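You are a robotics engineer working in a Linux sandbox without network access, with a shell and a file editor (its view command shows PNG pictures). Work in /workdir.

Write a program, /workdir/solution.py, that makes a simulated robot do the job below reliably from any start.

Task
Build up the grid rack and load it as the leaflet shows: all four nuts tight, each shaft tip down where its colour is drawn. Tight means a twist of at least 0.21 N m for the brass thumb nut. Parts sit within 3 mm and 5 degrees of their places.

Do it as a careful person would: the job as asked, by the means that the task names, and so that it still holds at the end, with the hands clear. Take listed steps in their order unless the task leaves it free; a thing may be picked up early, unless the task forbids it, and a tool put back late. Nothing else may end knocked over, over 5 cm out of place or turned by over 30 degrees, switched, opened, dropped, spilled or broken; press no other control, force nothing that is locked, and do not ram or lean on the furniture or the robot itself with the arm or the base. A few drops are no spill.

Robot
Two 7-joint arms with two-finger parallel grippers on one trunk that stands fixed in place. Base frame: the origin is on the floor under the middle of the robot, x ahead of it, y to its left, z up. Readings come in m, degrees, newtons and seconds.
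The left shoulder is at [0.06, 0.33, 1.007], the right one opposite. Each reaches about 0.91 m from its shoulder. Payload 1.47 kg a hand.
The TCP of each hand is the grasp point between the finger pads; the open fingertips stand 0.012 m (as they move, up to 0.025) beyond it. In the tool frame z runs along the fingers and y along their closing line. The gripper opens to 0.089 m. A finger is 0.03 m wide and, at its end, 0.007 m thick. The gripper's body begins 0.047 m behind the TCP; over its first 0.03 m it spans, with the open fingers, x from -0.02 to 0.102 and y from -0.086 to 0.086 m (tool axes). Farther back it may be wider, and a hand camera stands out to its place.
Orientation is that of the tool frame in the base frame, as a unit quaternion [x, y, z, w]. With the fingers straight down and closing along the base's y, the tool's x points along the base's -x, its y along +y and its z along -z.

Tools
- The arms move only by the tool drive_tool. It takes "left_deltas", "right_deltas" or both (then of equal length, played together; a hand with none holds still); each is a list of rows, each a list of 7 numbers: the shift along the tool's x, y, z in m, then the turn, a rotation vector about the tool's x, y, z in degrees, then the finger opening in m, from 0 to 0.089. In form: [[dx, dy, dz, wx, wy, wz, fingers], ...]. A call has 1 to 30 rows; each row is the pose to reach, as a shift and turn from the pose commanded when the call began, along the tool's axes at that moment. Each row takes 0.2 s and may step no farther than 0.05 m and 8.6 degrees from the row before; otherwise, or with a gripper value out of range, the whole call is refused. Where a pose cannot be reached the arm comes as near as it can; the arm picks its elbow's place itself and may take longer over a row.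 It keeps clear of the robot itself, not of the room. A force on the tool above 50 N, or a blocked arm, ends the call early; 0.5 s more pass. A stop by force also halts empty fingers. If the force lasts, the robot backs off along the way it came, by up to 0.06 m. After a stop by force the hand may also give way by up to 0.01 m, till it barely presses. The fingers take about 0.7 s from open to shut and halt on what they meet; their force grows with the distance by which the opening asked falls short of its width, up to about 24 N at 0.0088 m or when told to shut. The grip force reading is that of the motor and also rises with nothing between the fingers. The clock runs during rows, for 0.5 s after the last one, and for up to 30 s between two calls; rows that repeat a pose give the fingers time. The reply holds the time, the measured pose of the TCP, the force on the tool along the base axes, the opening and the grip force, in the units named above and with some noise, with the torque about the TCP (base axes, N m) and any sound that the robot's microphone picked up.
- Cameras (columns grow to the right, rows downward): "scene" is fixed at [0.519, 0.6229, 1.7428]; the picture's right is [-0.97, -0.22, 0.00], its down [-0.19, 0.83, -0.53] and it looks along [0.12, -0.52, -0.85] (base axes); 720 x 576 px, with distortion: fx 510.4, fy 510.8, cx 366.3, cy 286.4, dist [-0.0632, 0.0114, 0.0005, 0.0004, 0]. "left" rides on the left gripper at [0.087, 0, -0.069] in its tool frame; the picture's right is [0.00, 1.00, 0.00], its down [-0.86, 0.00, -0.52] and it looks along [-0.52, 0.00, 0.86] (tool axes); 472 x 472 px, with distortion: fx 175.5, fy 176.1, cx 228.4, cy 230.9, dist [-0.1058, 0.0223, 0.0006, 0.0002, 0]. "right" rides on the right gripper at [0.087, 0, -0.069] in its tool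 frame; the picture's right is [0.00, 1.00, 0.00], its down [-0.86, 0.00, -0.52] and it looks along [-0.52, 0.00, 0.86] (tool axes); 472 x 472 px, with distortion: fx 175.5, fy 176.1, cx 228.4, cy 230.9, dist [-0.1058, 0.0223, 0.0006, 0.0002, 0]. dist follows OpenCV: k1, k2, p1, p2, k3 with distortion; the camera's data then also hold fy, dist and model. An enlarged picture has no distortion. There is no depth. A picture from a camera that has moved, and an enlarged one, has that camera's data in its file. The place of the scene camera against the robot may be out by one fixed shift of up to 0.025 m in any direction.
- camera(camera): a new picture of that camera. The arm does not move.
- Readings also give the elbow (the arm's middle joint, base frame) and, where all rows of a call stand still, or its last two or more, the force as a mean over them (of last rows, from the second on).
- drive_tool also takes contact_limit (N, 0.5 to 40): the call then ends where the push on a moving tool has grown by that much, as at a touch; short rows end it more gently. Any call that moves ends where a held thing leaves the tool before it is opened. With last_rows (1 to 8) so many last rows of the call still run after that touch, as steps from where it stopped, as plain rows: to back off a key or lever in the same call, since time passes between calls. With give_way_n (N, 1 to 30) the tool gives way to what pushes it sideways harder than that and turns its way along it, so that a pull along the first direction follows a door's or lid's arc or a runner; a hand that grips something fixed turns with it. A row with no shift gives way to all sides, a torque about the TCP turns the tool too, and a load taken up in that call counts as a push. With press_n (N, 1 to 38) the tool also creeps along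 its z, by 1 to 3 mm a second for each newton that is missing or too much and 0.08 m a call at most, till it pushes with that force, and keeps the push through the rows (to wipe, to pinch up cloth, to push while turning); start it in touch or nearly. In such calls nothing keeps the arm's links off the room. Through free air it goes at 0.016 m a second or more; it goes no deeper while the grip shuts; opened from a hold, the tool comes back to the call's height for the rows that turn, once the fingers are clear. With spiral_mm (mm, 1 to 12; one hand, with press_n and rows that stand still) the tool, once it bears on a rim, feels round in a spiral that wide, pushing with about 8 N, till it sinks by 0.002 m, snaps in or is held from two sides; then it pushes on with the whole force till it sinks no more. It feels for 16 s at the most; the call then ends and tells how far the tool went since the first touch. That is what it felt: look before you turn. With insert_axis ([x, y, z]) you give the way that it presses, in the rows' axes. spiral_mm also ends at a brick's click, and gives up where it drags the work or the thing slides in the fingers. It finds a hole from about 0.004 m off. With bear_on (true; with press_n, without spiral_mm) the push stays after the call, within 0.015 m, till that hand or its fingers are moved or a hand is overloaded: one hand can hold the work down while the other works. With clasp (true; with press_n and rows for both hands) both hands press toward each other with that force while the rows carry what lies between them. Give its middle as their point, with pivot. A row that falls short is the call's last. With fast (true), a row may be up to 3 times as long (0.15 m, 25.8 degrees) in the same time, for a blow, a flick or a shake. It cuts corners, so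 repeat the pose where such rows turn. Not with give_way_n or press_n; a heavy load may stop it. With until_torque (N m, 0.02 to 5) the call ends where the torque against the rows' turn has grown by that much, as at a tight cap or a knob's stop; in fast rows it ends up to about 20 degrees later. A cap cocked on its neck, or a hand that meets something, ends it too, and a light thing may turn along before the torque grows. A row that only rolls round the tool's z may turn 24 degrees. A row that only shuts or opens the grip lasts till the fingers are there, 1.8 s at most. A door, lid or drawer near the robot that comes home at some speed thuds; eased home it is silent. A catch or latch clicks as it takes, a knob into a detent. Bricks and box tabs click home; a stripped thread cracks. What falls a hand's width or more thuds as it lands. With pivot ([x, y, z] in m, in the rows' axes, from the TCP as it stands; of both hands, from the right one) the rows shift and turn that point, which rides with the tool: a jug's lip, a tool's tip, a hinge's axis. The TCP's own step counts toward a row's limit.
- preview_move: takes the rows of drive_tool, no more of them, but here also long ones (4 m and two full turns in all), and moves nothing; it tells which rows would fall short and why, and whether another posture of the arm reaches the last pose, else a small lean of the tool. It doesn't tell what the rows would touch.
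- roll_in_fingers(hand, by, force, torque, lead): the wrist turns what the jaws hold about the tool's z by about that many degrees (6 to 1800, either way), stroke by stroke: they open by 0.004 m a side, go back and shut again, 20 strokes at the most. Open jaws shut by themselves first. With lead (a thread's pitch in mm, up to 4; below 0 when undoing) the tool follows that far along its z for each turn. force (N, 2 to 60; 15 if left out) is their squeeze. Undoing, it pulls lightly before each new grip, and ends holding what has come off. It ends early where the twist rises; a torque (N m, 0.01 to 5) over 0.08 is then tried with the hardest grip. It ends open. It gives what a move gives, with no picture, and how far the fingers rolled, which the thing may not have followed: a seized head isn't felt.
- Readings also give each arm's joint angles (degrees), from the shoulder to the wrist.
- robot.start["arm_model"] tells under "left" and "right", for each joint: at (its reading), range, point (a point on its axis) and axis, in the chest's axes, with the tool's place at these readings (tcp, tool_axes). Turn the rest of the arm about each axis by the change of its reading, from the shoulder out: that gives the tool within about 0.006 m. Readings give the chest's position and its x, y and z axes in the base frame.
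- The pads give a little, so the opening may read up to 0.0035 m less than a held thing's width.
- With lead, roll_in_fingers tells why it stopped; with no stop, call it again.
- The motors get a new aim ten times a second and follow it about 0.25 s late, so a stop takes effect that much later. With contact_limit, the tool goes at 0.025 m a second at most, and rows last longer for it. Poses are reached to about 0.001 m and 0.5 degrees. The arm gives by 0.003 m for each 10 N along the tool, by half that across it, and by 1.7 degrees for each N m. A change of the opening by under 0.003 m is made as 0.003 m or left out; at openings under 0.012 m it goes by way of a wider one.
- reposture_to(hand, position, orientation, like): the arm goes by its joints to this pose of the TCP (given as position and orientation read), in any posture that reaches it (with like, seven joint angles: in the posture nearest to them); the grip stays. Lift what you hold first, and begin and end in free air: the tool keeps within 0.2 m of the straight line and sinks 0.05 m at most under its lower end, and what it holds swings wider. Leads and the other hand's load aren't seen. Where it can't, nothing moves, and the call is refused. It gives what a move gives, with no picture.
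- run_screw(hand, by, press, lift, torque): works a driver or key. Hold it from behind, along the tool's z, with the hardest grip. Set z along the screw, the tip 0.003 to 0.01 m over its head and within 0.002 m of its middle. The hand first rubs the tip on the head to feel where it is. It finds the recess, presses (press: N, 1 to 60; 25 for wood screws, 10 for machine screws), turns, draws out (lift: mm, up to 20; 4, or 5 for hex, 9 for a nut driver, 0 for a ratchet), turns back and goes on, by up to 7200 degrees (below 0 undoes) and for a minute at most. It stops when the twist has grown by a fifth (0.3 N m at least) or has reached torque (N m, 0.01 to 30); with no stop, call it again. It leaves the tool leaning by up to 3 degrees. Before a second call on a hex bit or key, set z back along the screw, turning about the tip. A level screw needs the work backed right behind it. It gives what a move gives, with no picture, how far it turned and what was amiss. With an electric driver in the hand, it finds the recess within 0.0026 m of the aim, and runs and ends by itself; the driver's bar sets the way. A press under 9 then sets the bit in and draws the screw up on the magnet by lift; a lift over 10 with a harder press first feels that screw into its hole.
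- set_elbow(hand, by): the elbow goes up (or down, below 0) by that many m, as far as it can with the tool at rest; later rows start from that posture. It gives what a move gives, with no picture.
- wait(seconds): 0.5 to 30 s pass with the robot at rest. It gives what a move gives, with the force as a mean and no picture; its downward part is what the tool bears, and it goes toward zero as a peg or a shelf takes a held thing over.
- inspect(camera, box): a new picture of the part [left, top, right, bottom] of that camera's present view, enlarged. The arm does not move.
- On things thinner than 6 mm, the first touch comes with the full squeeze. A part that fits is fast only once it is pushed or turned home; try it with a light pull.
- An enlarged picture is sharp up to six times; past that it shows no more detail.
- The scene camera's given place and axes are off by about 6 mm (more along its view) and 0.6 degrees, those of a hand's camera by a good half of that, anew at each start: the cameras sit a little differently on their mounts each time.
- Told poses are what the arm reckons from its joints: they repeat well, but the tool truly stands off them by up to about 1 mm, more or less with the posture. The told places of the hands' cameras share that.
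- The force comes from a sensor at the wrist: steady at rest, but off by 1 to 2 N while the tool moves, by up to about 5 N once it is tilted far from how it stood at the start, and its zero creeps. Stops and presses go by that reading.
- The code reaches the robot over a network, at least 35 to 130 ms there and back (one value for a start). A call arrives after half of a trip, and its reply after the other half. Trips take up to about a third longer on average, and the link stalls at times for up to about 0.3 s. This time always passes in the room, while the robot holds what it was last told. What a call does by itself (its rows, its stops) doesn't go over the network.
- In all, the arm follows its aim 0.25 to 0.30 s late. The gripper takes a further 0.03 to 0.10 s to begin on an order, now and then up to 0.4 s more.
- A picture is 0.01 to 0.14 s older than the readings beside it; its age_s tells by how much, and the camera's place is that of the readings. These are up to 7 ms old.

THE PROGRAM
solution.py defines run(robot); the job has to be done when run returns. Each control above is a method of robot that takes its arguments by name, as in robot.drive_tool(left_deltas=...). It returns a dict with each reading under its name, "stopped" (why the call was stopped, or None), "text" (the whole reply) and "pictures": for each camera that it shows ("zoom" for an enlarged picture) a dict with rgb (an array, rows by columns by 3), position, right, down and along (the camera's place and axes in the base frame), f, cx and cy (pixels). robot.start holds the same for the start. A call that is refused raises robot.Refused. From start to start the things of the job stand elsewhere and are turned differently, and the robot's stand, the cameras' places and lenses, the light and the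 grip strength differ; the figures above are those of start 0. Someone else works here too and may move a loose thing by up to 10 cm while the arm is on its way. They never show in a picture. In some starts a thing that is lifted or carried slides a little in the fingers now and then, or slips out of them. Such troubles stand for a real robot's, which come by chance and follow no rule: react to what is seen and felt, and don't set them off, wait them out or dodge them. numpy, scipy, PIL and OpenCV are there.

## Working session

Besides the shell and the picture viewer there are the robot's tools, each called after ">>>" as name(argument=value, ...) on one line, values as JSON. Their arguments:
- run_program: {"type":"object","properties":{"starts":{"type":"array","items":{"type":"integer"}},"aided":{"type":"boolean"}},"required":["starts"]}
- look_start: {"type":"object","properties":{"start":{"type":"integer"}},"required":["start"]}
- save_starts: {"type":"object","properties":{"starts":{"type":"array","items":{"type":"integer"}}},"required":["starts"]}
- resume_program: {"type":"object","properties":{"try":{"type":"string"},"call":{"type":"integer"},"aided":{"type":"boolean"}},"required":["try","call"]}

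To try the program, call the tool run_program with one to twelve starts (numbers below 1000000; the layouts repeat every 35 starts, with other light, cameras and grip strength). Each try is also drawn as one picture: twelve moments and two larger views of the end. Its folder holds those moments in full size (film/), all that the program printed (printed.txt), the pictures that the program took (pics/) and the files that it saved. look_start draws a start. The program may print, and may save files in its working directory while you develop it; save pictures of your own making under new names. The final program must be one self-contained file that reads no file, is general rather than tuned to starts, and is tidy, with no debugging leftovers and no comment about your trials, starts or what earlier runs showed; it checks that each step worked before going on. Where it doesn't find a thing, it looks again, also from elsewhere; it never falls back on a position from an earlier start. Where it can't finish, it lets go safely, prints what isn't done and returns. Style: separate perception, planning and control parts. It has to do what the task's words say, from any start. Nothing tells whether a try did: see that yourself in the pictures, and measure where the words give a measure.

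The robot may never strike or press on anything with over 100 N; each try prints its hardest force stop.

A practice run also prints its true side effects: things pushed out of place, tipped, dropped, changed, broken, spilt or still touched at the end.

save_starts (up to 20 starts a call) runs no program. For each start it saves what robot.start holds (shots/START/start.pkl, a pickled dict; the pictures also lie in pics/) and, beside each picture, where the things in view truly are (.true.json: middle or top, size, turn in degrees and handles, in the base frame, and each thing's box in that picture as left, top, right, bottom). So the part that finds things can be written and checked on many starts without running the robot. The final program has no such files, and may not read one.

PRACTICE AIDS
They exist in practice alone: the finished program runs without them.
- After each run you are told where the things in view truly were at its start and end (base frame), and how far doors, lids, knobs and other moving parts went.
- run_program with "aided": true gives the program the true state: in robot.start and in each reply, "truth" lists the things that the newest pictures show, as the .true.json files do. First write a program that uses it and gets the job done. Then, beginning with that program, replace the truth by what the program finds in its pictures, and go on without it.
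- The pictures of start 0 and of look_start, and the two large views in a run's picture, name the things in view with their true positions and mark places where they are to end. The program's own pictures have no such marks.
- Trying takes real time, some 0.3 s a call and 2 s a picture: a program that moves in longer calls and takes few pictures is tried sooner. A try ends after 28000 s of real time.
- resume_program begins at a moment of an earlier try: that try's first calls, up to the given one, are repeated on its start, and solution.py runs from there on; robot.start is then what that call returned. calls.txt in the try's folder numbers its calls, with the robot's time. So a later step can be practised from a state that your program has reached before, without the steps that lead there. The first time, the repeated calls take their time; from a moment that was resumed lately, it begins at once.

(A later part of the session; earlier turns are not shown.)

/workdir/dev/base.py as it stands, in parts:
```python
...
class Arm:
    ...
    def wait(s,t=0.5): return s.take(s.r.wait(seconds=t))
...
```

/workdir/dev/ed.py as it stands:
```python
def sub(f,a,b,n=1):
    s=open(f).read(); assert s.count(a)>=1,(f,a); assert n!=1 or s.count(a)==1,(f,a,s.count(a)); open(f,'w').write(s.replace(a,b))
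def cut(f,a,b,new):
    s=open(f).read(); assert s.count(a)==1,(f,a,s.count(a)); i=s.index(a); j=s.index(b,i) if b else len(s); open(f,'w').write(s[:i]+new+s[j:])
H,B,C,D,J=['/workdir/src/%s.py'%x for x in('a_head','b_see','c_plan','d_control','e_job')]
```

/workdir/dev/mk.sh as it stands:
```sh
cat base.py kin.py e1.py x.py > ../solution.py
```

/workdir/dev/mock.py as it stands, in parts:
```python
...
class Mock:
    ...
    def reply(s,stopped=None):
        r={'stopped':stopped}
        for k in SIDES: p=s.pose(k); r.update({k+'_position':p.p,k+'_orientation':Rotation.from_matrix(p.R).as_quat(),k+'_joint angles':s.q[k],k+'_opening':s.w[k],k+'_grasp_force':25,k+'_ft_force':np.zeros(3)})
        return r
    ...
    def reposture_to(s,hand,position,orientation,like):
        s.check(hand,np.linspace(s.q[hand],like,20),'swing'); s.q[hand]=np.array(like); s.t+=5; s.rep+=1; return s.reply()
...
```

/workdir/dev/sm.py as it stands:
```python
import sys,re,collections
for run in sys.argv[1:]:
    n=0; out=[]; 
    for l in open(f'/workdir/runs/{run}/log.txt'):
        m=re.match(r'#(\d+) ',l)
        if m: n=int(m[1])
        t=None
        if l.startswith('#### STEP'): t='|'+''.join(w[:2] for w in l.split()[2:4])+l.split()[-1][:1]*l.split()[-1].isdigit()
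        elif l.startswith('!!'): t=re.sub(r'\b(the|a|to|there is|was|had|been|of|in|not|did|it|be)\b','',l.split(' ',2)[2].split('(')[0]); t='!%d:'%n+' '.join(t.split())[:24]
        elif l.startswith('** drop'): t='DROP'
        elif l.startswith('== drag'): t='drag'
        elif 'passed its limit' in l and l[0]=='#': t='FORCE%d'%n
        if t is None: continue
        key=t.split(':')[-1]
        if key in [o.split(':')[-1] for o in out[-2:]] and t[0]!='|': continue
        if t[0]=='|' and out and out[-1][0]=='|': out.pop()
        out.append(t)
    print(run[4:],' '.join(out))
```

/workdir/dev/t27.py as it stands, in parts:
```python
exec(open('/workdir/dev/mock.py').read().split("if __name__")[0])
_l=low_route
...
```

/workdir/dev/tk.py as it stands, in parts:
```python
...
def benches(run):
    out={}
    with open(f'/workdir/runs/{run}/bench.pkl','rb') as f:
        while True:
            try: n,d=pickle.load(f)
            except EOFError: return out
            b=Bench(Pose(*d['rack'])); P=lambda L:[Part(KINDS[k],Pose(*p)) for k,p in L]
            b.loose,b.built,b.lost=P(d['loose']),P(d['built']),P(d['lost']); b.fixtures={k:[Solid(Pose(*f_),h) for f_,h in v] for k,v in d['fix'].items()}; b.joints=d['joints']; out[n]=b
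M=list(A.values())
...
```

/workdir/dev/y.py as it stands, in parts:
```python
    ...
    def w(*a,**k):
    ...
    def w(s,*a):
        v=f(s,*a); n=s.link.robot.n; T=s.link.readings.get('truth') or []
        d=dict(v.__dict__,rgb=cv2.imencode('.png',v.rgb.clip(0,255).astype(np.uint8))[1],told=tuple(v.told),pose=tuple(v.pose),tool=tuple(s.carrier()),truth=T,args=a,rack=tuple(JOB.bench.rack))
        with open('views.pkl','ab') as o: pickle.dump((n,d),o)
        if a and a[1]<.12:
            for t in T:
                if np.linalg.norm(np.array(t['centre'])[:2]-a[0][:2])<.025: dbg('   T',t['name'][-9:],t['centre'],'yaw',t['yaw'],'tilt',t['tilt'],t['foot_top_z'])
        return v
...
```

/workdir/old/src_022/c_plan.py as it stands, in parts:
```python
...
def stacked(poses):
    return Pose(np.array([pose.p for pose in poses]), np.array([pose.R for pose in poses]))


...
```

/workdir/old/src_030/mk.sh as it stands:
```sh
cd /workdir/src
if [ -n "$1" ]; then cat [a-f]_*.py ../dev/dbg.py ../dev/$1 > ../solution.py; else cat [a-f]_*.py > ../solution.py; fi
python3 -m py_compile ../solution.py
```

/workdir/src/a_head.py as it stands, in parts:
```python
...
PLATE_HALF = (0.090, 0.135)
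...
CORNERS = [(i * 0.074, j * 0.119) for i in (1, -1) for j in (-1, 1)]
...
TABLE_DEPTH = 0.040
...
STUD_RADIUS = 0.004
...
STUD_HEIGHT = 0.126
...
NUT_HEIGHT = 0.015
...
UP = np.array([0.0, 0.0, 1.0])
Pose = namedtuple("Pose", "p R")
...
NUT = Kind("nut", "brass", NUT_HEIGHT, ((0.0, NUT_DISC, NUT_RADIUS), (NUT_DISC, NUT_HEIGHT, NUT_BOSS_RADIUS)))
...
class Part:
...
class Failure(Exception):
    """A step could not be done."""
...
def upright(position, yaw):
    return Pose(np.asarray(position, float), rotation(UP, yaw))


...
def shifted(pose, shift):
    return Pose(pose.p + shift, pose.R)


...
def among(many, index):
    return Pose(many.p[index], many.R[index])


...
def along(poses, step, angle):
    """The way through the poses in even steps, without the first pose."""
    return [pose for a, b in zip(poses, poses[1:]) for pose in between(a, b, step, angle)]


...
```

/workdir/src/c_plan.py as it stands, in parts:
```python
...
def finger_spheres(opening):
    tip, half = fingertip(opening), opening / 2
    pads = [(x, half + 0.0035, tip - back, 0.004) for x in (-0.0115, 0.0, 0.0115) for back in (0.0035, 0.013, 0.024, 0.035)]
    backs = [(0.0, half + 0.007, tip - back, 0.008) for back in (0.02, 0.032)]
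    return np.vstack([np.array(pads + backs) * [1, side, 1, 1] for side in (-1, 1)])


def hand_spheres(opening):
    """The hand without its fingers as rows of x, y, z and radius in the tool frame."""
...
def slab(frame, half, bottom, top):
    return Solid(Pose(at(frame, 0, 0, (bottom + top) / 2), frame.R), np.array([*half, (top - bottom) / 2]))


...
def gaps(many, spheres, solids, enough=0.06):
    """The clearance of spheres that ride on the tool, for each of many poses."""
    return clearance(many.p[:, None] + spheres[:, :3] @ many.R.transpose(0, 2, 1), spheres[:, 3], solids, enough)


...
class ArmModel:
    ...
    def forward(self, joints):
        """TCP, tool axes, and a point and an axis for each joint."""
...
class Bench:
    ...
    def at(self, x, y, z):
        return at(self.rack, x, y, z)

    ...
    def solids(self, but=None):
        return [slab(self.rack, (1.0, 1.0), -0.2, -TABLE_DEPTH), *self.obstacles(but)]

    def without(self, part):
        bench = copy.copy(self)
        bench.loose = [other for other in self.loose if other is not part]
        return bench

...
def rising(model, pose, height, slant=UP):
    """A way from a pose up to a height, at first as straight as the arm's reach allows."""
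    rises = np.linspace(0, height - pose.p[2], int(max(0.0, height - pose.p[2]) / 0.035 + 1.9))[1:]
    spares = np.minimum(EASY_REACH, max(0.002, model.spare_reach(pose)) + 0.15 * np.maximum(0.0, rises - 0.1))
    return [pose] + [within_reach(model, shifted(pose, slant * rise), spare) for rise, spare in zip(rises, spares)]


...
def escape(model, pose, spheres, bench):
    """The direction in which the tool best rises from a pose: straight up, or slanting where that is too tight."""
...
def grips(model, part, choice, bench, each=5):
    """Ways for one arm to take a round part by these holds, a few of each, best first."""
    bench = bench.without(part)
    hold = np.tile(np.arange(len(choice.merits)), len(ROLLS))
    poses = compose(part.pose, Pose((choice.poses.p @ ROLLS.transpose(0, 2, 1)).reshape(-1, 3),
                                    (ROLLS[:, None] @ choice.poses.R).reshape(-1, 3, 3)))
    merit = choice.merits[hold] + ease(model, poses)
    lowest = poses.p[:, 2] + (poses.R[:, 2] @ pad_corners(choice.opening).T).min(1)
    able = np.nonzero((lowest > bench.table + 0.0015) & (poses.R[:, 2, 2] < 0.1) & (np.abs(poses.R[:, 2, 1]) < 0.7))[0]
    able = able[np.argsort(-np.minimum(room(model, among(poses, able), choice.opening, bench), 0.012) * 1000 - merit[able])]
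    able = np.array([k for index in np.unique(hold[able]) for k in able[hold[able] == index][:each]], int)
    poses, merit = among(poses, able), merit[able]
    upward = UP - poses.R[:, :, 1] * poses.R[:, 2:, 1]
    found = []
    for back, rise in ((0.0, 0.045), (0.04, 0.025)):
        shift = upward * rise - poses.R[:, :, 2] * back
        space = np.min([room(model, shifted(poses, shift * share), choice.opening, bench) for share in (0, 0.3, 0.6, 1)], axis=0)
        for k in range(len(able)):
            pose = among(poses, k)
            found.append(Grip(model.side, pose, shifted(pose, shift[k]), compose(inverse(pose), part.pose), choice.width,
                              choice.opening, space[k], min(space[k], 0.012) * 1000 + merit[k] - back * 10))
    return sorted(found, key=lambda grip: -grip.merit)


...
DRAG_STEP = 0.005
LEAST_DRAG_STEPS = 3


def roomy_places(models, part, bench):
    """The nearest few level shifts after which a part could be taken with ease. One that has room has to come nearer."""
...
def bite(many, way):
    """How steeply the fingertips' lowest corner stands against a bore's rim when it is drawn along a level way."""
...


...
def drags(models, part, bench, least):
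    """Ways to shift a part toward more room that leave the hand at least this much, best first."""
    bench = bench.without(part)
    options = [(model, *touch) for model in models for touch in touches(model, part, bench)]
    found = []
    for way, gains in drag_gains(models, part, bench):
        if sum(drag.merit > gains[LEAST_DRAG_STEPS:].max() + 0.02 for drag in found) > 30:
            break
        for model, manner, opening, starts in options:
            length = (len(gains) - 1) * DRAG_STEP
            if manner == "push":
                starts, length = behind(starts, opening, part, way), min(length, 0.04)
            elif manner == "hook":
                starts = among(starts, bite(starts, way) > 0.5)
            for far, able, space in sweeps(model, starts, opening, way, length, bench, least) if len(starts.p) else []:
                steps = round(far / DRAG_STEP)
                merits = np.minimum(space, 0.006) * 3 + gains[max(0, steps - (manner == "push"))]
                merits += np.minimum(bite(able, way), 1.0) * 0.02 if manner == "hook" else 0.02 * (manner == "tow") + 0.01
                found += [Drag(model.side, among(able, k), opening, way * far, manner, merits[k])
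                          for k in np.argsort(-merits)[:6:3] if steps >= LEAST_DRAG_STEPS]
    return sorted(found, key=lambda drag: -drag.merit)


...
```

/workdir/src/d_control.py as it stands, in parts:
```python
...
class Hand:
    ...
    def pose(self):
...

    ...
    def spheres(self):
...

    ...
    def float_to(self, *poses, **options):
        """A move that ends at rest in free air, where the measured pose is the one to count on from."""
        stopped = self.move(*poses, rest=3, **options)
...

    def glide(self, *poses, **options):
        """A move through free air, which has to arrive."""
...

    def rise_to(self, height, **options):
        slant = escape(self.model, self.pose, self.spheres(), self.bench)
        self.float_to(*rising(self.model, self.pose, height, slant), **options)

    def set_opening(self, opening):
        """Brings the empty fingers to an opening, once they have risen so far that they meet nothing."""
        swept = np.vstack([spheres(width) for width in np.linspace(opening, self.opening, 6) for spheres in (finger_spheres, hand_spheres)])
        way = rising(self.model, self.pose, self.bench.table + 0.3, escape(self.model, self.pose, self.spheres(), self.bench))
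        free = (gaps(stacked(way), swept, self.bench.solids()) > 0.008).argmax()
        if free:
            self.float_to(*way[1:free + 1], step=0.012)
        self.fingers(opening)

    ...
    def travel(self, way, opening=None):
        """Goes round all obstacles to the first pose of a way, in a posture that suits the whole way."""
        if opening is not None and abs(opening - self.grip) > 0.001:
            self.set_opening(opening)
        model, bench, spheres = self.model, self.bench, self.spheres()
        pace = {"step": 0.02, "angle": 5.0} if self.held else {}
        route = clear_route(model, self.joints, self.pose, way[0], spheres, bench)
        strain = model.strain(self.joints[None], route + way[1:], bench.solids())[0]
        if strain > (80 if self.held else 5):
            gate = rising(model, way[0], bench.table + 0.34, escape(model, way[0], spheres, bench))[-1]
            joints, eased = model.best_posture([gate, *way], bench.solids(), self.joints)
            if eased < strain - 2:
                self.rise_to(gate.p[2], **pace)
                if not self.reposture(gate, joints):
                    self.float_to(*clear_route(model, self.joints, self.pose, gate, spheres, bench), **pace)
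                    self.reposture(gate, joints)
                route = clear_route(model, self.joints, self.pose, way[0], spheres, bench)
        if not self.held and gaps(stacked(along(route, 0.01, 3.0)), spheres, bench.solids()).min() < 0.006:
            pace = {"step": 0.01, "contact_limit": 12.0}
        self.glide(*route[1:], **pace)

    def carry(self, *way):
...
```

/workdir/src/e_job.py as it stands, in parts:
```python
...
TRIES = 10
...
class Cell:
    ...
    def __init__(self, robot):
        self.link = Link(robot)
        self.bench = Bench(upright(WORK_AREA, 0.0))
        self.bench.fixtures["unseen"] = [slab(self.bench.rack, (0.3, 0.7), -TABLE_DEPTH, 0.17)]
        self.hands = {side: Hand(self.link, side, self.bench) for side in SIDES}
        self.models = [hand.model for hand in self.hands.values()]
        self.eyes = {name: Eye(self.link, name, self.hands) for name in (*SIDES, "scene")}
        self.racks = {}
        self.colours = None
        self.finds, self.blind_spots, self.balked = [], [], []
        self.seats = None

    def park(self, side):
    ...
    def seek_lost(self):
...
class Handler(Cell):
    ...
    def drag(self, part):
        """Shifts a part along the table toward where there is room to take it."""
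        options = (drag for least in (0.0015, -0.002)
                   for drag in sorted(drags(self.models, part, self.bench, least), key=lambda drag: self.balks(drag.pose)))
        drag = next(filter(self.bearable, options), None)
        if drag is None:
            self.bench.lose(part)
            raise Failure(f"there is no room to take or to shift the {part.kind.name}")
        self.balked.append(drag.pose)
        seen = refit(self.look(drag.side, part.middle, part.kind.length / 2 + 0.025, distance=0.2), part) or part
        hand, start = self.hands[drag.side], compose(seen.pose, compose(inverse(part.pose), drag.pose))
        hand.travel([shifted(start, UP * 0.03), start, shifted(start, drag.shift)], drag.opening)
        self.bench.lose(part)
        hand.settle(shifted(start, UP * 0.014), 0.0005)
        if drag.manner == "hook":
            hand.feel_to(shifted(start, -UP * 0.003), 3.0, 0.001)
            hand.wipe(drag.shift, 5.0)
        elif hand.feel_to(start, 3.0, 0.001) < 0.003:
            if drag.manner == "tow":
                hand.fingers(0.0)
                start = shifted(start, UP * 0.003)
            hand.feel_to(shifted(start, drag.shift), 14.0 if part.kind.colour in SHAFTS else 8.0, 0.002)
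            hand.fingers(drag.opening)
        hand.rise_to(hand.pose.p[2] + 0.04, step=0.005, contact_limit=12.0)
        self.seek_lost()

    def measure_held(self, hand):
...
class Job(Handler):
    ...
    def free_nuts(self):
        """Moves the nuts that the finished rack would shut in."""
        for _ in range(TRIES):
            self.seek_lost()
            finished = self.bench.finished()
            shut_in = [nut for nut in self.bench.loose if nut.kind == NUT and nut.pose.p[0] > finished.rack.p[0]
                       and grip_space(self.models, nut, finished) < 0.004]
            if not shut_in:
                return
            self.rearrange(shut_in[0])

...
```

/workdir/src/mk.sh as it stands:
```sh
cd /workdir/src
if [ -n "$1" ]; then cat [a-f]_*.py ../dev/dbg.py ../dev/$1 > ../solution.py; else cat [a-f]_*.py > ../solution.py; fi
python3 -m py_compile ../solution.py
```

```bash
cd /workdir; cat dev/t32.py; sed -n 114,160p src/c_plan.py | grep -n "def " 
```

```text
exec(open('/workdir/dev/tk.py').read())
import sys
B=benches('031_start228'); b=B[sorted(B)[4]]; print(b.rack.p)
others=[p for p in b.loose if not(p.kind==NUT and p.pose.p[0]>.8 and p.pose.p[1]>0)]
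xs=np.arange(.11,.171,.01); ys=np.arange(.22,-.01,-.015)
part=int(sys.argv[1])
for y in ys[part::2]:
    row=[]
    for x in xs:
        p=Part(NUT,upright(b.at(x,y,-TABLE_DEPTH+NUT_HEIGHT),0)); b.loose=others+[p]
        row.append('%4.0f'%(max(-.009,grip_space(M[:1],p,b))*1e3))
    print('%4.0f'%(y*1e3),' '.join(row),flush=True)
4:    def __init__(self, start, side):
21:    def bearing(self, point):
24:    def spare_reach(self, pose):
32:    def forward(self, joints):
46:    def jacobian(tcp, points, axes):
```

```bash
cd /workdir; export OMP_NUM_THREADS=1; sed -n 145,158p src/c_plan.py; cat > dev/t35.py <<'EOF'
exec(open('/workdir/dev/tk.py').read())
import re
m=M[0]; studs=np.array([[.794,.149,z] for z in np.arange(.78,.9061,.001)])
wall=[slab(upright([.72,.03,.78],0),PLATE_HALF,-.04,0)]
for r in '031_start158 031_start193 031_start228 032_start158 032_start193'.split():
    for l in open(f'runs/{r}/log.txt'):
        k=re.match(r"#(\d+) .*left_deltas.* p(\[.*?\]) q(\[.*?\]) F(\[.*?\]) T.* w(\S+) .*stopped in row",l)
        if not k: continue
        p=np.array(eval(k[2])); w=float(k[5])
        if not(.77<p[0]<.87 and .05<p[1]<.2 and p[2]<.9) or int(k[1])>700: continue
        f=m.forward(np.array([eval(k[3])],float)); R=f[0].R[0] if hasattr(f[0],'R') else f[1][0]
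        sp=np.vstack([finger_spheres(w),hand_spheres(w)]); loc=(studs-p)@R
        d=np.linalg.norm(loc[:,None]-sp[:,:3],axis=2)-sp[:,3]-.004; i,j=np.unravel_index(d.argmin(),d.shape)
        g=gaps(stacked([Pose(p,R)]),sp,wall)[0]
        if g>.002 and p[2]>.783: print(r[1:3],r[-3:],k[1],'w%d'%(w*1e3),'gap%.1f'%(d.min()*1e3),'wall%.0f'%(g*1e3),'stud',(loc[i]*1e3).round(),'top',(loc[-1]*1e3).round(),'sph',(sp[j]*1e3).round(),'Ft',(np.array(eval(k[4]))@R).round())
EOF
python dev/t35.py | sed 's/\. / /g;s/\.\]/]/g;s/  */ /g' | awk '!s[$4 $7 $8 $9 $10]++' | head -50
```

```text
    def forward(self, joints):
        """TCP, tool axes, and a point and an axis for each joint."""
        change = np.radians(joints - self.zero)[:, :, None, None]
        turns = np.eye(3) + np.sin(change) * self.cross + (1 - np.cos(change)) * (self.cross @ self.cross)
        turn, shift = np.tile(np.eye(3), (len(joints), 1, 1)), np.zeros((len(joints), 3))
        points, axes = [], []
        for k in range(7):
            points.append(turn @ self.points[k] + shift)
            axes.append(turn @ self.axes[k])
            turn = turn @ turns[:, k]
            shift = points[-1] - turn @ self.points[k]
        return turn @ self.tcp + shift, turn @ self.tool, np.stack(points, 1), np.stack(axes, 1)

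    @staticmethod
31 158 50 w84 gap0.2 wall54 stud [ 19 10 -42] top [ 19 10 -42] sph [ 18 5 -50 5] Ft [-1 0 -1]
31 158 56 w84 gap3.8 wall50 stud [-18 -60 -56] top [-11 -59 -71] sph [ 0 -67 -48 13] Ft [3 0 0]
31 158 91 w84 gap13.6 wall2 stud [ 31 -22 -32] top [ 87 -42 -74] sph [ 18 -25 -50 5] Ft [ 1 -1 -0]
31 158 95 w88 gap4.4 wall2 stud [ 25 -7 -38] top [ 81 -29 -79] sph [ 18 -5 -50 5] Ft [ 3 13 8]
31 158 96 w88 gap4.1 wall2 stud [ 77 -27 -76] top [ 81 -28 -79] sph [ 90 0 -73 22] Ft [ 3 11 6]
31 158 97 w88 gap2.2 wall2 stud [ 79 -26 -74] top [ 79 -26 -74] sph [ 90 0 -73 22] Ft [-0 1 -0]
31 158 123 w44 gap-0.8 wall12 stud [-26 41 -75] top [-25 50 -84] sph [ 0 28 -82 27] Ft [4 2 2]
31 158 124 w44 gap-1.7 wall20 stud [-25 40 -72] top [-25 40 -72] sph [ 0 28 -82 27] Ft [-0 1 0]
31 158 147 w11 gap0.6 wall2 stud [ 84 -22 -87] top [ 90 -19 -94] sph [ 90 0 -73 22] Ft [0 2 1]
31 158 148 w11 gap5.8 wall3 stud [ 28 -42 -42] top [ 84 -21 -102] sph [ 18 -35 -50 5] Ft [-0 -0 -1]
31 158 150 w87 gap-1.0 wall12 stud [ 5 -60 -6] top [ 65 -38 -71] sph [ 0 -51 -7 8] Ft [-2 7 4]
31 193 50 w84 gap2.0 wall55 stud [ 22 -2 -40] top [ 26 -0 -42] sph [ 18 -5 -50 5] Ft [ 1 1 -2]
31 193 56 w84 gap2.5 wall51 stud [-17 -60 -55] top [-10 -59 -70] sph [ 0 -67 -48 13] Ft [4 2 2]
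31 193 69 w84 gap2.8 wall5 stud [ 23 7 -39] top [ 86 45 -74] sph [ 18 5 -50 5] Ft [-1 -0 -1]
31 193 70 w84 gap2.4 wall5 stud [ 22 7 -39] top [ 86 44 -75] sph [ 18 5 -50 5] Ft [-0 -1 -1]
31 193 97 w45 gap9.0 wall2 stud [ 17 -61 -24] top [ 93 -34 -92] sph [ 0 -48 -39 13] Ft [ 3 -0 -1]
31 193 100 w88 gap1.3 wall45 stud [ 8 -61 -4] top [ 50 -45 -42] sph [ 0 -51 -8 8] Ft [-1 4 -1]
31 193 151 w44 gap-0.2 wall9 stud [-27 40 -74] top [-25 52 -86] sph [ 0 28 -82 27] Ft [ 1 -0 0]
31 193 250 w12 gap5.1 wall60 stud [ 28 -42 -43] top [ 28 -42 -43] sph [ 18 -35 -50 5] Ft [-0 -0 -2]
31 193 263 w45 gap25.8 wall2 stud [ 27 -83 -34] top [ 90 -71 -98] sph [ 0 -64 -57 11] Ft [ 1 1 -0]
31 228 50 w84 gap-1.9 wall60 stud [ 13 3 -43] top [ 13 3 -43] sph [ 11 5 -58 13] Ft [-0 -2 -0]
31 228 84 w84 gap5.3 wall4 stud [ 25 -18 -38] top [ 81 -38 -79] sph [ 18 -15 -50 5] Ft [ 1 3 -3]
31 228 105 w45 gap3.6 wall36 stud [ 29 -47 -51] top [ 39 -39 -70] sph [ 11 -40 -58 13] Ft [-2 3 0]
31 228 111 w84 gap2.9 wall49 stud [-18 -63 -56] top [-10 -61 -73] sph [ 0 -67 -48 13] Ft [7 1 4]
31 228 199 w88 gap1.9 wall41 stud [ 13 -65 -25] top [ 43 -55 -57] sph [ 0 -55 -35 13] Ft [-0 5 -2]
31 228 353 w11 gap10.9 wall6 stud [-34 -54 -65] top [ -2 -82 -116] sph [-11 -40 -58 13] Ft [ 2 0 -0]
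31 228 379 w12 gap22.3 wall3 stud [-45 -60 -98] top [ -38 -72 -119] sph [ 0 -22 -104 33] Ft [ 2 -1 -0]
31 228 380 w12 gap24.5 wall3 stud [-48 -60 -97] top [ -40 -73 -118] sph [ 0 -22 -104 33] Ft [ 2 -1 -0]
31 228 381 w12 gap25.0 wall3 stud [-58 -44 -71] top [ -42 -72 -118] sph [-46 0 -94 22] Ft [ 2 -1 -1]
31 228 481 w12 gap4.7 wall6 stud [-29 -51 -63] top [ 5 -79 -115] sph [-11 -40 -58 13] Ft [ 3 0 -0]
31 228 588 w82 gap-1.8 wall32 stud [ -6 -87 -75] top [ 3 -85 -93] sph [ 0 -76 -71 11] Ft [17 17 23]
31 228 589 w81 gap-5.1 wall43 stud [ -7 -82 -74] top [ -4 -81 -81] sph [ 0 -76 -70 11] Ft [11 1 6]
31 228 590 w87 gap-5.1 wall44 stud [ -8 -81 -77] top [ -5 -81 -83] sph [ 0 -78 -73 11] Ft [8 2 6]
31 228 591 w87 gap-4.4 wall50 stud [-10 -78 -76] top [-10 -78 -76] sph [ 0 -78 -72 11] Ft [4 0 1]
31 228 690 w12 gap5.3 wall6 stud [-26 -57 -59] top [ 6 -84 -110] sph [-11 -40 -58 13] Ft [ 2 -0 -0]
32 158 57 w84 gap4.2 wall11 stud [ 24 17 -38] top [ 79 47 -74] sph [ 18 15 -50 5] Ft [-0 1 -0]
32 158 80 w84 gap9.8 wall3 stud [ 79 -34 -70] top [ 86 -37 -76] sph [ 90 0 -73 22] Ft [ 0 -0 1]
32 158 204 w12 gap-1.1 wall3 stud [ 80 -17 -88] top [ 84 -15 -93] sph [ 90 0 -73 22] Ft [0 1 1]
32 158 205 w12 gap5.0 wall3 stud [ 15 -43 -27] top [ 83 -17 -100] sph [ 0 -31 -37 13] Ft [ 1 0 -1]
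32 158 301 w44 gap0.2 wall3 stud [ 14 -53 -31] top [ 70 -22 -108] sph [ 0 -47 -39 13] Ft [1 2 1]
32 158 684 w84 gap2.2 wall49 stud [ 24 12 -41] top [ 25 12 -42] sph [ 18 15 -50 5] Ft [-0 1 0]
32 158 690 w84 gap3.9 wall18 stud [ 24 5 -39] top [ 51 20 -57] sph [ 18 5 -50 5] Ft [0 0 1]
32 158 698 w84 gap2.7 wall49 stud [ 25 12 -41] top [ 26 13 -42] sph [ 18 15 -50 5] Ft [ 1 -0 1]
32 193 365 w88 gap-6.7 wall2 stud [ 74 -1 -84] top [ 74 -1 -84] sph [ 90 0 -73 22] Ft [-0 2 -1]
32 193 366 w88 gap-4.9 wall6 stud [ 69 2 -75] top [ 69 2 -75] sph [ 90 0 -73 22] Ft [ 2 1 -2]
32 193 457 w45 gap3.1 wall27 stud [ 17 -51 -28] top [ 48 -33 -72] sph [ 0 -48 -39 13] Ft [-1 3 -0]
32 193 458 w45 gap0.7 wall30 stud [ 15 -50 -29] top [ 42 -37 -68] sph [ 0 -48 -39 13] Ft [ 5 11 3]
32 193 459 w45 gap2.5 wall27 stud [ 16 -49 -28] top [ 42 -37 -68] sph [ 0 -48 -39 13] Ft [1 9 3]
```

```bash
cd /workdir; export OMP_NUM_THREADS=1; python - <<'EOF'
exec(open('/workdir/dev/ed.py').read())
sub(C,'''                starts = among(starts, bite(starts, way) > 0.5)
''','''                starts = shifted(among(starts, bite(starts, way) > 0.5), way * 0.002)
''')
sub(C,'''    bench = bench.without(part)
    options = [(model, *touch)''','''    bench = bench.without(part)
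    studs = [slab(upright(bench.at(*corner, 0), 0), [STUD_RADIUS + STUD_BERTH], 0, STUD_HEIGHT + STUD_BERTH) for corner in CORNERS]
    bench.fixtures = {**bench.fixtures, "berth": studs}
    options = [(model, *touch)''')
sub(C,'''LEAST_DRAG_STEPS = 3
''','''LEAST_DRAG_STEPS = 3
# The hand's edges stand out between its spheres, and a thin stud can catch on them.
STUD_BERTH = 0.003
''')
EOF
cat > dev/t33.py <<'EOF'
exec(open('/workdir/dev/tk.py').read())
import sys
B=benches('031_start228'); b=B[sorted(B)[4]]
others=[p for p in b.loose if not(p.kind==NUT and p.pose.p[0]>.8 and p.pose.p[1]>0)]
for least in eval(sys.argv[1]):
  for y in (.113,.104,.098,.092,.086,.08):
    row=[]
    for x in (.109,.112,.115,.119):
        p=Part(NUT,upright(b.at(x,y,-TABLE_DEPTH+NUT_HEIGHT),0)); b.loose=others+[p]; t0=time.time()
        D=drags(M[:1],p,b,least); s=''
        for m in ('hook','push'):
            d=next((d for d in D if d.manner==m),None)
            s+='%-17s'%('-' if d is None else '%s%d(%d,%d)%d'%(d.manner[0],d.opening*1e3,*(d.shift[:2]*1e3),d.merit*1e3))
        row.append(s)
    print('%4.0f'%(y*1e3),'|'.join(row),flush=True)
EOF
sh src/mk.sh y.py; time python dev/t33.py "(.0015,-.002)"
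```

```text
 113 h85(9,33)62      p85(3,-14)20     |h85(9,33)57      p85(7,-12)23     |h12(10,38)58     p85(7,-12)24     |h12(0,80)76      -                
 104 -                p85(3,-14)13     |-                p12(3,-14)10     |-                p12(7,-12)11     |h12(0,80)58      p45(7,-12)14     
  98 -                -                |-                -                |-                -                |-                p45(3,-14)11     
  92 -                -                |-                -                |h85(3,-14)15     -                |h45(0,-15)11     p12(3,14)26      
  86 -                -                |h12(12,-7)30     p12(0,15)24      |h12(10,-10)26    p12(0,15)24      |h12(7,-12)20     p12(0,15)24      
  80 -                p12(0,20)27      |h12(15,0)38      p12(0,20)27      |h12(3,14)42      p12(0,20)28      |h12(0,-15)18     p12(0,25)31      
 113 h85(25,43)69     -                |h85(22,38)67     p85(3,14)15      |h12(25,43)78     -                |h12(0,80)76      p12(0,40)31      
 104 h85(20,34)55     p12(0,15)15      |h85(0,45)31      p12(0,20)19      |h85(22,38)65     p12(0,20)19      |h85(20,77)78     p12(5,19)23      
  98 h45(7,-12)10     p12(5,19)18      |h12(15,0)28      p12(0,25)23      |h12(7,-12)12     p12(0,25)23      |h12(11,43)53     p12(6,24)28      
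  92 h85(3,14)30      p12(5,19)18      |h12(10,10)34     p12(0,35)28      |h45(14,3)31      p12(6,24)26      |h12(0,110)88     p12(7,28)31      
  86 h85(5,19)35      p45(0,25)23      |h45(12,7)36      p45(0,25)26      |h12(10,10)38     p12(7,28)32      |h12(3,14)36      p45(7,28)32      
  80 h12(17,17)41     p12(0,20)27      |h12(12,21)44     p12(7,28)30      |h12(10,17)44     p12(9,33)37      |h12(5,19)41      p45(9,33)38      
real	4m42.360s
user	4m40.303s
sys	0m1.989s
```

```bash
cd /workdir; export OMP_NUM_THREADS=1; python - <<'EOF'
exec(open('/workdir/dev/ed.py').read())
sub(C,'STUD_BERTH = 0.003','STUD_BERTH = 0.0025')
sub(C,'''                merits = np.minimum(space, 0.006) * 3 + gains[max(0, steps - (manner == "push"))]
''','''                gain = gains[max(0, steps - (manner == "push"))]
                merits = np.minimum(space, 0.006) * 3 + gain
''')
sub(C,'''[:6:3] if steps >= LEAST_DRAG_STEPS]''','''[:6:3] if steps >= LEAST_DRAG_STEPS and (gain > 0 or least < 0)]''')
sub(C,'''that leave the hand at least this much, best first."""''','''that leave the hand at least this much, best first.

    A shift that leads away from the goal counts only along with those that brush past things."""''')
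sub(D,'''        slant = escape(self.model, self.pose, self.spheres(), self.bench)
        self.float_to(*rising(self.model, self.pose, height, slant), **options)
''','''        way = rising(self.model, self.pose, height, escape(self.model, self.pose, self.spheres(), self.bench))
        return self.float_to(*way, **self.pace(way, **options))
''')
sub(D,'''    def rise_to(self, height, **options):''','''    def pace(self, way, **usual):
        """How to go along a way: the empty hand feels its way where it passes close by anything."""
        if not self.held and gaps(stacked([way[0], *along(way, 0.01, 3.0)]), self.spheres(), self.bench.solids()).min() < 0.006:
            return {"step": 0.005, "contact_limit": 12.0}
        return usual

    def rise_to(self, height, **options):''')
sub(D,'''        if free:
            self.float_to(*way[1:free + 1], step=0.012)
''','''        if free and self.float_to(*way[1:free + 1], **self.pace(way[:free + 1], step=0.012)):
            raise Failure(f"the {self.side} hand is held back")
''')
sub(D,'''        if not self.held and gaps(stacked(along(route, 0.01, 3.0)), spheres, bench.solids()).min() < 0.006:
            pace = {"step": 0.01, "contact_limit": 12.0}
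        self.glide(*route[1:], **pace)
''','''        self.glide(*route[1:], **self.pace(route, **pace))
''')
sub(J,'''        hand.rise_to(hand.pose.p[2] + 0.04, step=0.005, contact_limit=12.0)
        self.seek_lost()
''','''        if hand.rise_to(hand.pose.p[2] + 0.04, step=0.005, contact_limit=12.0):
            hand.float_to(shifted(start, UP * 0.008), shifted(start, UP * 0.03), step=0.004, contact_limit=12.0)
        self.finds.clear()
        self.seek_lost()
''')
sub(J,'''        drag = next(filter(self.bearable, options), None)
''','''        drag = next(filter(self.bearable, options), None) if self.drags_left else None
''')
sub(J,'''        self.balked.append(drag.pose)
        seen =''','''        self.drags_left -= 1
        self.balked.append(drag.pose)
        seen =''')
sub(J,'''        self.seats = None
''','''        self.drags_left = 30
        self.seats = None
''')
sub(J,'''        for _ in range(TRIES):
            self.seek_lost()
            finished''','''        for _ in range(2 * TRIES):
            self.seek_lost()
            finished''')
EOF
grep -n "def along" -A8 src/*.py; grep -n "rise_to\|set_opening" src/*.py
```

```text
src/a_head.py:202:def along(poses, step, angle):
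src/a_head.py-203-    """The way through the poses in even steps, without the first pose."""
src/a_head.py-204-    return [pose for a, b in zip(poses, poses[1:]) for pose in between(a, b, step, angle)]
src/a_head.py-205-
src/a_head.py-206-
src/a_head.py-207-def nearest_on(way, pose):
src/a_head.py-208-    """The pose on a way that lies nearest to the given one."""
src/a_head.py-209-    vectors = np.array([[*each.p, *0.1 * each.R.ravel()] for each in (*way, pose)])
src/a_head.py-210-    spans, offsets = np.diff(vectors[:-1], axis=0), vectors[-1] - vectors[:-2]
src/d_control.py:168:    def rise_to(self, height, **options):
src/d_control.py:172:    def set_opening(self, opening):
src/d_control.py:197:            self.set_opening(opening)
src/d_control.py:206:                self.rise_to(gate.p[2], **pace)
src/e_job.py:333:        if hand.rise_to(hand.pose.p[2] + 0.04, step=0.005, contact_limit=12.0):
src/e_job.py:425:                hand.rise_to(hand.pose.p[2] + 0.06, step=0.015)
```

```bash
cd /workdir; export OMP_NUM_THREADS=1; sed -i 's/return {"step": 0.005, "contact_limit": 12.0}/return {"step": 0.008, "contact_limit": 12.0}/' src/d_control.py; grep -n "until_torque\|def wait\|ft_torque\|tighten" dev/mock.py | cut -c1-260; sed -n 1,12p dev/mock.py | cut -c1-200
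```

```text
31:        if 'until_torque' in o: 
77:        if 'tighten' in name:
# kinematic stand-in for the robot: checks planning on true layouts
exec(open('/workdir/dev/tk.py').read())
exec(''.join(open(f).read() for f in sorted(glob.glob('/workdir/src/[d-f]_*.py'))))
import sys
class Mock:
    class Refused(Exception): pass
    def __init__(s,n):
        s.start=pickle.load(open(f'/workdir/shots/{n%20}/start.pkl','rb')); s.m={k:ArmModel(s.start,k) for k in SIDES}
        s.q={k:np.array(s.start[k+'_joint angles'],float) for k in SIDES}; s.w={k:.089 for k in SIDES}; s.t=0; s.worst=[]; s.rep=0; s.width=.028
    def pose(s,k): t,R,_,_=s.m[k].forward(s.q[k][None]); return Pose(t[0],R[0])
    def reply(s,stopped=None):
        r={'stopped':stopped}
```

```bash
cd /workdir; sed -n 12,45p dev/mock.py | cut -c1-240; sed -n 72,90p dev/mock.py | cut -c1-240
```

```text
        r={'stopped':stopped}
        for k in SIDES: p=s.pose(k); r.update({k+'_position':p.p,k+'_orientation':Rotation.from_matrix(p.R).as_quat(),k+'_joint angles':s.q[k],k+'_opening':s.w[k],k+'_grasp_force':25,k+'_ft_force':np.zeros(3)})
        return r
    def check(s,k,Q,tag):
        h=J.hands[k]; sol=J.bench.solids(); sol=[x for x in sol if not any(x is y for y in J.bench.fixtures.get('giver',[]))]
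        sp=np.vstack([hand_spheres(s.w[k])]+([finger_spheres(s.w[k])] if tag!='feel' else []))
        c,r=s.m[k].all_spheres(np.array(Q),sp); g=clearance(c,r,sol)
        o=SIDES[1-SIDES.index(k)]; c2,r2=s.m[o].all_spheres(s.q[o][None],np.vstack([hand_spheres(s.w[o]),finger_spheres(s.w[o])]))
        g2=(np.linalg.norm(c[:,:,None]-c2[0],axis=3)-r[:,None]-r2).min()
        if (g.min()<min(.004,g[0]-.001,g[-1]-.001) or g.min()<-.0015*('shaft' in STEP[0]) or g2<.004): print('   CLOSE',STEP[0],k,tag,'gap %.0f (%.0f..%.0f) other %.0f'%(g.min()*1e3,g[0]*1e3,g[-1]*1e3,g2*1e3),s.pose(k).p.round(3))
        if np.abs(np.array(Q)[:,[2,4]]).max()>125 and STEP[0] not in s.worst: s.worst.append(STEP[0])
    def drive_tool(s,left_deltas=None,right_deltas=None,**o):
        k='left' if left_deltas else 'right'; rows=left_deltas or right_deltas; p0=s.pose(k); Q=[s.q[k]]; last=np.zeros(6); assert len(rows)<=30
        for r in rows:
            assert np.linalg.norm(r[:3]-last[:3])<.05 and angle_between(*Rotation.from_rotvec([r[3:6],last[3:]],degrees=True).as_matrix())<8.6,(r,last)
            s.t+=max(.2,np.linalg.norm(r[:3]-last[:3])/.025 if 'contact_limit' in o else 0); last=np.array(r[:6])
            q,miss=s.m[k].solve(nudged(p0,np.array([*r[:3],*np.radians(r[3:6])])),s.q[k][None],8); s.q[k]=q[0]; Q.append(q[0])
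        s.w[k]=rows[-1][6] or (s.width if s.w[k]>.03 or J.hands[k].held else s.w[k]); s.t+=.6
        s.check(k,Q,'feel' if o else 'move')
        if 'until_torque' in o: 
            return s.reply('torque')
        return s.reply()
    def reposture_to(s,hand,position,orientation,like):
        s.check(hand,np.linspace(s.q[hand],like,20),'swing'); s.q[hand]=np.array(like); s.t+=5; s.rep+=1; return s.reply()
class V:
    def zoom(s,*a): return None
    def view(s): return None
STEP=['']
def refit(v,p): return p
def find_top(v,k,g,*a): return g.copy()
def locate(v,o,g,*a): return g.copy()
def fit_plate(v,g): return g[0]
def find_held(v,p,t,r): return p
def find_swung(v,p,t): return p
        nonlocal sides; sides+=g.side[0]; return pk(p,g,w)
    J.pick=pick
    for k,(name,step,args) in enumerate(J.steps()):
        STEP[0]=name.replace(' ','_')
        if k==0: continue
        if 'tighten' in name:
            pl=args[0]; sd='left' if pl[1]>0 else 'right'
            if turning_axes(J.hands[sd].model,J.bench.at(*pl[:2],DECK_HEIGHT+.003),J.bench) is None: print('   no turning axes',pl)
            continue
        def st(*a):
            try: return step(*a)
            except Failure as e: print('   !',STEP[0],e); raise
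        try: J.persist(st,*args)
        except Failure as e: print('   GAVE UP'); break
    print('   done t=%.0f repostures %d flipped %s picks %s cpu %.0f'%(R.t,R.rep,R.worst,sides,time.time()-t0))
if __name__=='__main__':
    for n in map(int,sys.argv[1:]): main(n)
```

```bash
cd /workdir; export OMP_NUM_THREADS=1; python - <<'EOF'
exec(open('/workdir/dev/ed.py').read())
M='/workdir/dev/mock.py'
sub(M,"k+'_ft_force':np.zeros(3)})","k+'_ft_force':np.zeros(3),k+'_ft_torque':UP*.3*(s.w[k]<.03)})")
sub(M,"    def reposture_to(s,","    def wait(s,seconds): return s.reply()\n    def reposture_to(s,")
sub(M,"print('   no turning axes',pl)\n            continue","print('   no turning axes',pl)")
EOF
time python dev/mock.py 0 2>&1 | tail; sh src/mk.sh y.py
```

```text
   CLOSE tighten_nut_4 left move gap -1 (-1..-1) other 477 [0.646 0.199 0.917]
   CLOSE tighten_nut_4 left move gap -1 (-1..-1) other 478 [0.646 0.199 0.917]
   CLOSE tighten_nut_4 left move gap -1 (-1..-1) other 479 [0.646 0.199 0.918]
   CLOSE tighten_nut_4 left move gap -1 (-1..-1) other 480 [0.646 0.199 0.918]
   CLOSE tighten_nut_4 left move gap -1 (-1..-1) other 481 [0.646 0.199 0.918]
   CLOSE tighten_nut_4 left move gap -1 (-1..-1) other 482 [0.646 0.199 0.918]
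   CLOSE tighten_nut_4 left move gap -1 (-1..-1) other 482 [0.646 0.199 0.918]
   CLOSE tighten_nut_4 left move gap -1 (-1..-1) other 483 [0.646 0.199 0.918]
   CLOSE tighten_nut_4 left move gap -1 (-1..-1) other 483 [0.646 0.199 0.918]
   done t=1131 repostures 26 flipped [] picks lllllrlrlrrrrrr cpu 18
real	0m19.571s
user	0m19.314s
sys	0m0.201s
```

>>> run_program(starts=[20,21,22])

```text
start 20: the program ran to its end; ended at 2561 s after 1289 calls; force stops 0; side effects: none; picture: runs/036_start20/film.png
truly, at the start (base frame, m): grid plate middle [0.73, 0.31, 0.763], turned -90.0 degrees; tall spacer middle [0.582, 0.387, 0.799], turned -90.0 degrees; tall spacer middle [0.582, 0.322, 0.799], turned -90.0 degrees; tall spacer middle [0.582, 0.257, 0.799], turned -90.0 degrees; tall spacer middle [0.582, 0.192, 0.799], turned -90.0 degrees; red banded shaft middle [0.66, -0.24, 0.78], turned 0.0 degrees; blue banded shaft middle [0.66, -0.298, 0.78], turned 0.0 degrees; blue banded shaft middle [0.66, -0.356, 0.78], turned 0.0 degrees; red banded shaft middle [0.66, -0.414, 0.78], turned 0.0 degrees; blue banded shaft middle [0.66, -0.472, 0.78], turned 0.0 degrees; red banded shaft middle [0.66, -0.53, 0.78], turned 0.0 degrees; brass thumb nut middle [0.595, 0.014, 0.747], turned -130.0 degrees; brass thumb nut middle [0.542, 0.137, 0.747], turned 133.0 degrees; brass thumb nut middle [0.565, -0.133, 0.747], turned 43.0 degrees; brass thumb nut middle [0.575, -0.063, 0.747], turned 17.0 degrees
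truly, at the end (base frame, m): grid plate middle [0.721, -0.019, 0.888], turned -90.0 degrees; tall spacer middle [0.646, 0.099, 0.834], turned -86.0 degrees; tall spacer middle [0.646, -0.138, 0.834], turned -121.0 degrees; tall spacer middle [0.794, 0.099, 0.834], turned -107.0 degrees; tall spacer middle [0.794, -0.138, 0.834], turned -122.0 degrees; red banded shaft middle [0.763, -0.1, 0.848], turned 95.0 degrees; blue banded shaft middle [0.762, -0.02, 0.848], turned 99.0 degrees; blue banded shaft middle [0.762, 0.059, 0.848], turned 146.0 degrees; red banded shaft middle [0.679, -0.099, 0.848], turned 132.0 degrees; blue banded shaft middle [0.681, -0.022, 0.848], turned 137.0 degrees; red banded shaft middle [0.68, 0.059, 0.848], turned 106.0 degrees; brass thumb nut middle [0.646, 0.099, 0.897], turned -149.0 degrees; brass thumb nut middle [0.794, 0.099, 0.897], turned 61.0 degrees; brass thumb nut middle [0.794, -0.139, 0.897], turned -4.0 degrees; brass thumb nut middle [0.646, -0.139, 0.897], turned -54.0 degrees
end 15

start 21: the program ran to its end; ended at 2433 s after 1205 calls; force stops 0; side effects: none; picture: runs/036_start21/film.png
truly, at the start (base frame, m): grid plate middle [0.73, 0.46, 0.763], turned -90.0 degrees; tall spacer middle [0.582, 0.537, 0.799], turned -90.0 degrees; tall spacer middle [0.582, 0.472, 0.799], turned -90.0 degrees; tall spacer middle [0.582, 0.407, 0.799], turned -90.0 degrees; tall spacer middle [0.582, 0.342, 0.799], turned -90.0 degrees; red banded shaft middle [0.66, -0.09, 0.78], turned 0.0 degrees; blue banded shaft middle [0.66, -0.148, 0.78], turned 0.0 degrees; blue banded shaft middle [0.66, -0.206, 0.78], turned 0.0 degrees; red banded shaft middle [0.66, -0.264, 0.78], turned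 0.0 degrees; blue banded shaft middle [0.66, -0.322, 0.78], turned 0.0 degrees; red banded shaft middle [0.66, -0.38, 0.78], turned 0.0 degrees; brass thumb nut middle [0.566, 0.22, 0.747], turned 102.0 degrees; brass thumb nut middle [0.58, 0.044, 0.747], turned 124.0 degrees; brass thumb nut middle [0.566, -0.01, 0.747], turned 19.0 degrees; brass thumb nut middle [0.885, -0.087, 0.747], turned -111.0 degrees
truly, at the end (base frame, m): grid plate middle [0.721, 0.129, 0.888], turned -90.0 degrees; tall spacer middle [0.647, 0.249, 0.834], turned -84.0 degrees; tall spacer middle [0.646, 0.01, 0.834], turned -94.0 degrees; tall spacer middle [0.795, 0.249, 0.834], turned -107.0 degrees; tall spacer middle [0.794, 0.01, 0.834], turned -113.0 degrees; red banded shaft middle [0.761, 0.05, 0.848], turned 106.0 degrees; blue banded shaft middle [0.761, 0.13, 0.848], turned 111.0 degrees; blue banded shaft middle [0.762, 0.21, 0.848], turned 157.0 degrees; red banded shaft middle [0.68, 0.05, 0.848], turned 142.0 degrees; blue banded shaft middle [0.68, 0.13, 0.848], turned 147.0 degrees; red banded shaft middle [0.68, 0.21, 0.848], turned 101.0 degrees; brass thumb nut middle [0.794, 0.249, 0.897], turned 65.0 degrees; brass thumb nut middle [0.646, 0.249, 0.897], turned 153.0 degrees; brass thumb nut middle [0.646, 0.011, 0.897], turned -1.0 degrees
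end 15

start 22: the program ran to its end; ended at 2403 s after 1122 calls; force stops 1, the hardest at 58 N; side effects: none; picture: runs/036_start22/film.png
truly, at the start (base frame, m): grid plate middle [0.73, 0.36, 0.763], turned -90.0 degrees; tall spacer middle [0.582, 0.437, 0.799], turned -90.0 degrees; tall spacer middle [0.582, 0.372, 0.799], turned -90.0 degrees; tall spacer middle [0.582, 0.307, 0.799], turned -90.0 degrees; tall spacer middle [0.582, 0.242, 0.799], turned -90.0 degrees; red banded shaft middle [0.66, -0.19, 0.78], turned 0.0 degrees; blue banded shaft middle [0.66, -0.248, 0.78], turned 0.0 degrees; blue banded shaft middle [0.66, -0.306, 0.78], turned 0.0 degrees; red banded shaft middle [0.66, -0.364, 0.78], turned 0.0 degrees; blue banded shaft middle [0.66, -0.422, 0.78], turned 0.0 degrees; red banded shaft middle [0.66, -0.48, 0.78], turned 0.0 degrees; brass thumb nut middle [0.561, -0.108, 0.747], turned -116.0 degrees; brass thumb nut middle [0.582, 0.047, 0.747], turned -80.0 degrees; brass thumb nut middle [0.565, -0.033, 0.747], turned -130.0 degrees; brass thumb nut middle [0.851, -0.317, 0.747], turned 48.0 degrees
truly, at the end (base frame, m): grid plate middle [0.72, 0.031, 0.888], turned -90.0 degrees; tall spacer middle [0.647, 0.149, 0.834], turned -73.0 degrees; tall spacer middle [0.646, -0.089, 0.834], turned -135.0 degrees; tall spacer middle [0.794, 0.149, 0.834], turned -107.0 degrees; tall spacer middle [0.794, -0.088, 0.834], turned -117.0 degrees; red banded shaft middle [0.764, -0.05, 0.848], turned 98.0 degrees; blue banded shaft middle [0.761, 0.031, 0.848], turned 103.0 degrees; blue banded shaft middle [0.76, 0.11, 0.848], turned 153.0 degrees; red banded shaft middle [0.678, -0.049,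 0.848], turned 136.0 degrees; blue banded shaft middle [0.68, 0.03, 0.848], turned 141.0 degrees; red banded shaft middle [0.679, 0.109, 0.848], turned 108.0 degrees; brass thumb nut middle [0.646, -0.089, 0.897], turned -174.0 degrees; brass thumb nut middle [0.794, 0.149, 0.897], turned -127.0 degrees; brass thumb nut middle [0.646, 0.149, 0.897], turned -149.0 degrees; brass thumb nut middle [0.794, -0.089, 0.897], turned 26.0 degrees
end 15
```

```bash
cd /workdir; for r in runs/036_* runs/032_*; do echo $r $(stat -c '%w' $r/solution.py | cut -c12-19) $(stat -c '%w' $r/log.txt | cut -c12-19) $(stat -c '%y' $r/log.txt | cut -c12-19) $(stat -c '%y' $r/film.png | cut -c12-19) $(stat -c '%y' $r/pics/000_left.png | cut -c12-19) $(grep -c '^#' $r/log.txt); done; python dev/sm.py 036_start20 036_start21 036_start22 | cut -c1-600; grep -h "^TW" runs/036_*/log.txt | uniq | sed 's/, / /g' | cut -c1-260; grep -h "until_torque" runs/036_start2?/log.txt | grep -o " g[0-9.]*" | awk 'NR%110==1' | tr '\n' ' '
```

```text
runs/036_start20 23:07:43 23:07:47 00:01:13 00:00:00 00:00:00 1289
runs/036_start21 23:07:44 23:07:47 23:53:44 00:00:00 00:00:00 1205
runs/036_start22 23:07:44 23:07:47 23:56:39 00:00:00 00:00:00 1122
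runs/032_start141 20:44:48 20:44:51 21:28:48 00:00:00 00:00:00 987
runs/032_start144 20:45:09 20:45:15 21:30:25 00:00:00 00:00:00 989
runs/032_start145 20:44:46 20:44:48 21:25:13 00:00:00 00:00:00 915
runs/032_start148 20:45:06 20:45:08 21:32:45 00:00:00 00:00:00 1107
runs/032_start149 20:45:27 20:45:30 21:29:53 00:00:00 00:00:00 958
runs/032_start152 20:44:48 20:44:52 21:31:04 00:00:00 00:00:00 1017
runs/032_start155 20:45:07 20:45:09 21:25:16 00:00:00 00:00:00 1024
runs/032_start158 20:45:29 20:45:32 21:16:28 00:00:00 00:00:00 748
runs/032_start159 20:44:46 20:44:48 21:31:40 00:00:00 00:00:00 1096
runs/032_start193 20:45:08 20:45:13 22:09:07 00:00:00 00:00:00 2199
start20 !531:nut is tight on grid pla !556:nut where !1205:red shaft slipped out fi
start21 !108:spacer slide down stud !338:nut slipped out fingers
start22 !151:grid plate go FORCE153 !153:left hand get where sent !154:grid plate slipped out f !169:fingers missed grid plat !190:grid plate moved first !224:fingers missed nut
TW 79 [1 0 0 1 3 1 3 1 2 4 3 5 7 9 7 9 8 7 13 10 8 12 -1 0 0 -1 1 2 1 2 4 6 4 4 3 5 9 8 10 10 11 13 9 11 -1 1 3 4 2 3 0 2 4 3 3 4 6 5 8 6 6 8 10 14 14 16 10 11 16 11 13 16 15 18 14 17 23 20 23]
TW 45 [14 16 16 23 32 27 21 21 18 15 19 21 28 24 17 21 34 31 21 17 20 11 25 24 24 15 15 25 32 25 18 20 13 19 23 21 21 20 22 15 19 17 15 27 35]
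TW 7 [39 29 14 15 2 27 35]
TW 45 [20 25 29 25 22 16 15 22 28 22 18 15 12 13 23 26 21 7 16 25 31 18 20 15 13 23 29 23 17 18 23 30 19 5 3 23 26 20 17 16 26 26 25 19 14]
TW 45 [22 19 15 11 16 27 26 18 15 18 24 27 21 19 13 13 22 24 19 14 13 23 21 27 18 16 10 13 18 26 20 14 29 26 19 15 11 18 22 23 18 15 19 27 27]
TW 45 [1 -6 3 14 8 12 7 3 9 17 18 19 12 14 18 26 24 5 4 -6 16 17 9 9 7 3 20 22 22 15 6 25 27 23 11 4 -2 7 10 18 15 9 10 10 22]
TW 52 [5 18 22 19 10 12 2 14 21 19 14 9 12 18 19 14 11 8 8 12 19 15 10 2 13 11 19 25 17 16 10 9 17 19 15 10 3 11 14 19 11 6 1 12 18 10 10 8 15 6 18 23]
TW 45 [6 14 21 26 17 15 12 13 19 24 19 15 6 10 15 22 16 14 13 17 21 22 19 16 12 9 14 23 19 10 12 18 17 13 -4 14 19 13 15 13 13 21 22 19 13]
TW 45 [17 19 14 1 11 19 21 19 19 13 6 17 24 21 14 12 18 23 28 18 11 10 13 19 16 13 13 11 20 22 21 13 13 19 17 16 12 16 25 29 21 15 12 11 17]
TW 45 [10 13 16 15 15 3 10 8 15 24 17 6 9 12 26 28 11 11 10 6 11 15 10 4 7 11 16 16 21 15 13 8 7 16 18 14 16 11 19 27 14 13 10 8 9]
TW 45 [17 12 -2 13 18 20 21 19 16 16 13 18 26 20 20 13 13 16 25 14 16 17 18 28 26 15 17 17 11 18 23 21 19 10 10 18 22 16 20 13 9 15 20 18 16]
TW 62 [15 9 9 14 18 21 17 11 9 5 11 16 15 10 11 15 22 20 16 12 5 8 15 21 17 10 0 16 18 19 15 10 19 23 11 5 9 16 20 17 13 9 7 15 23 19 12 10 15 20 17 17 10 6 7 18 18 14 9 11 16 24]
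TW 45 [21 23 17 13 5 9 14 23 16 7 10 17 24 20 15 11 7 15 24 20 15 13 16 23 27 15 16 11 11 16 17 18 17 27 19 17 11 4 11 20 19 13 13 13 20]
 g28.1  g20.8  g25.3 
```

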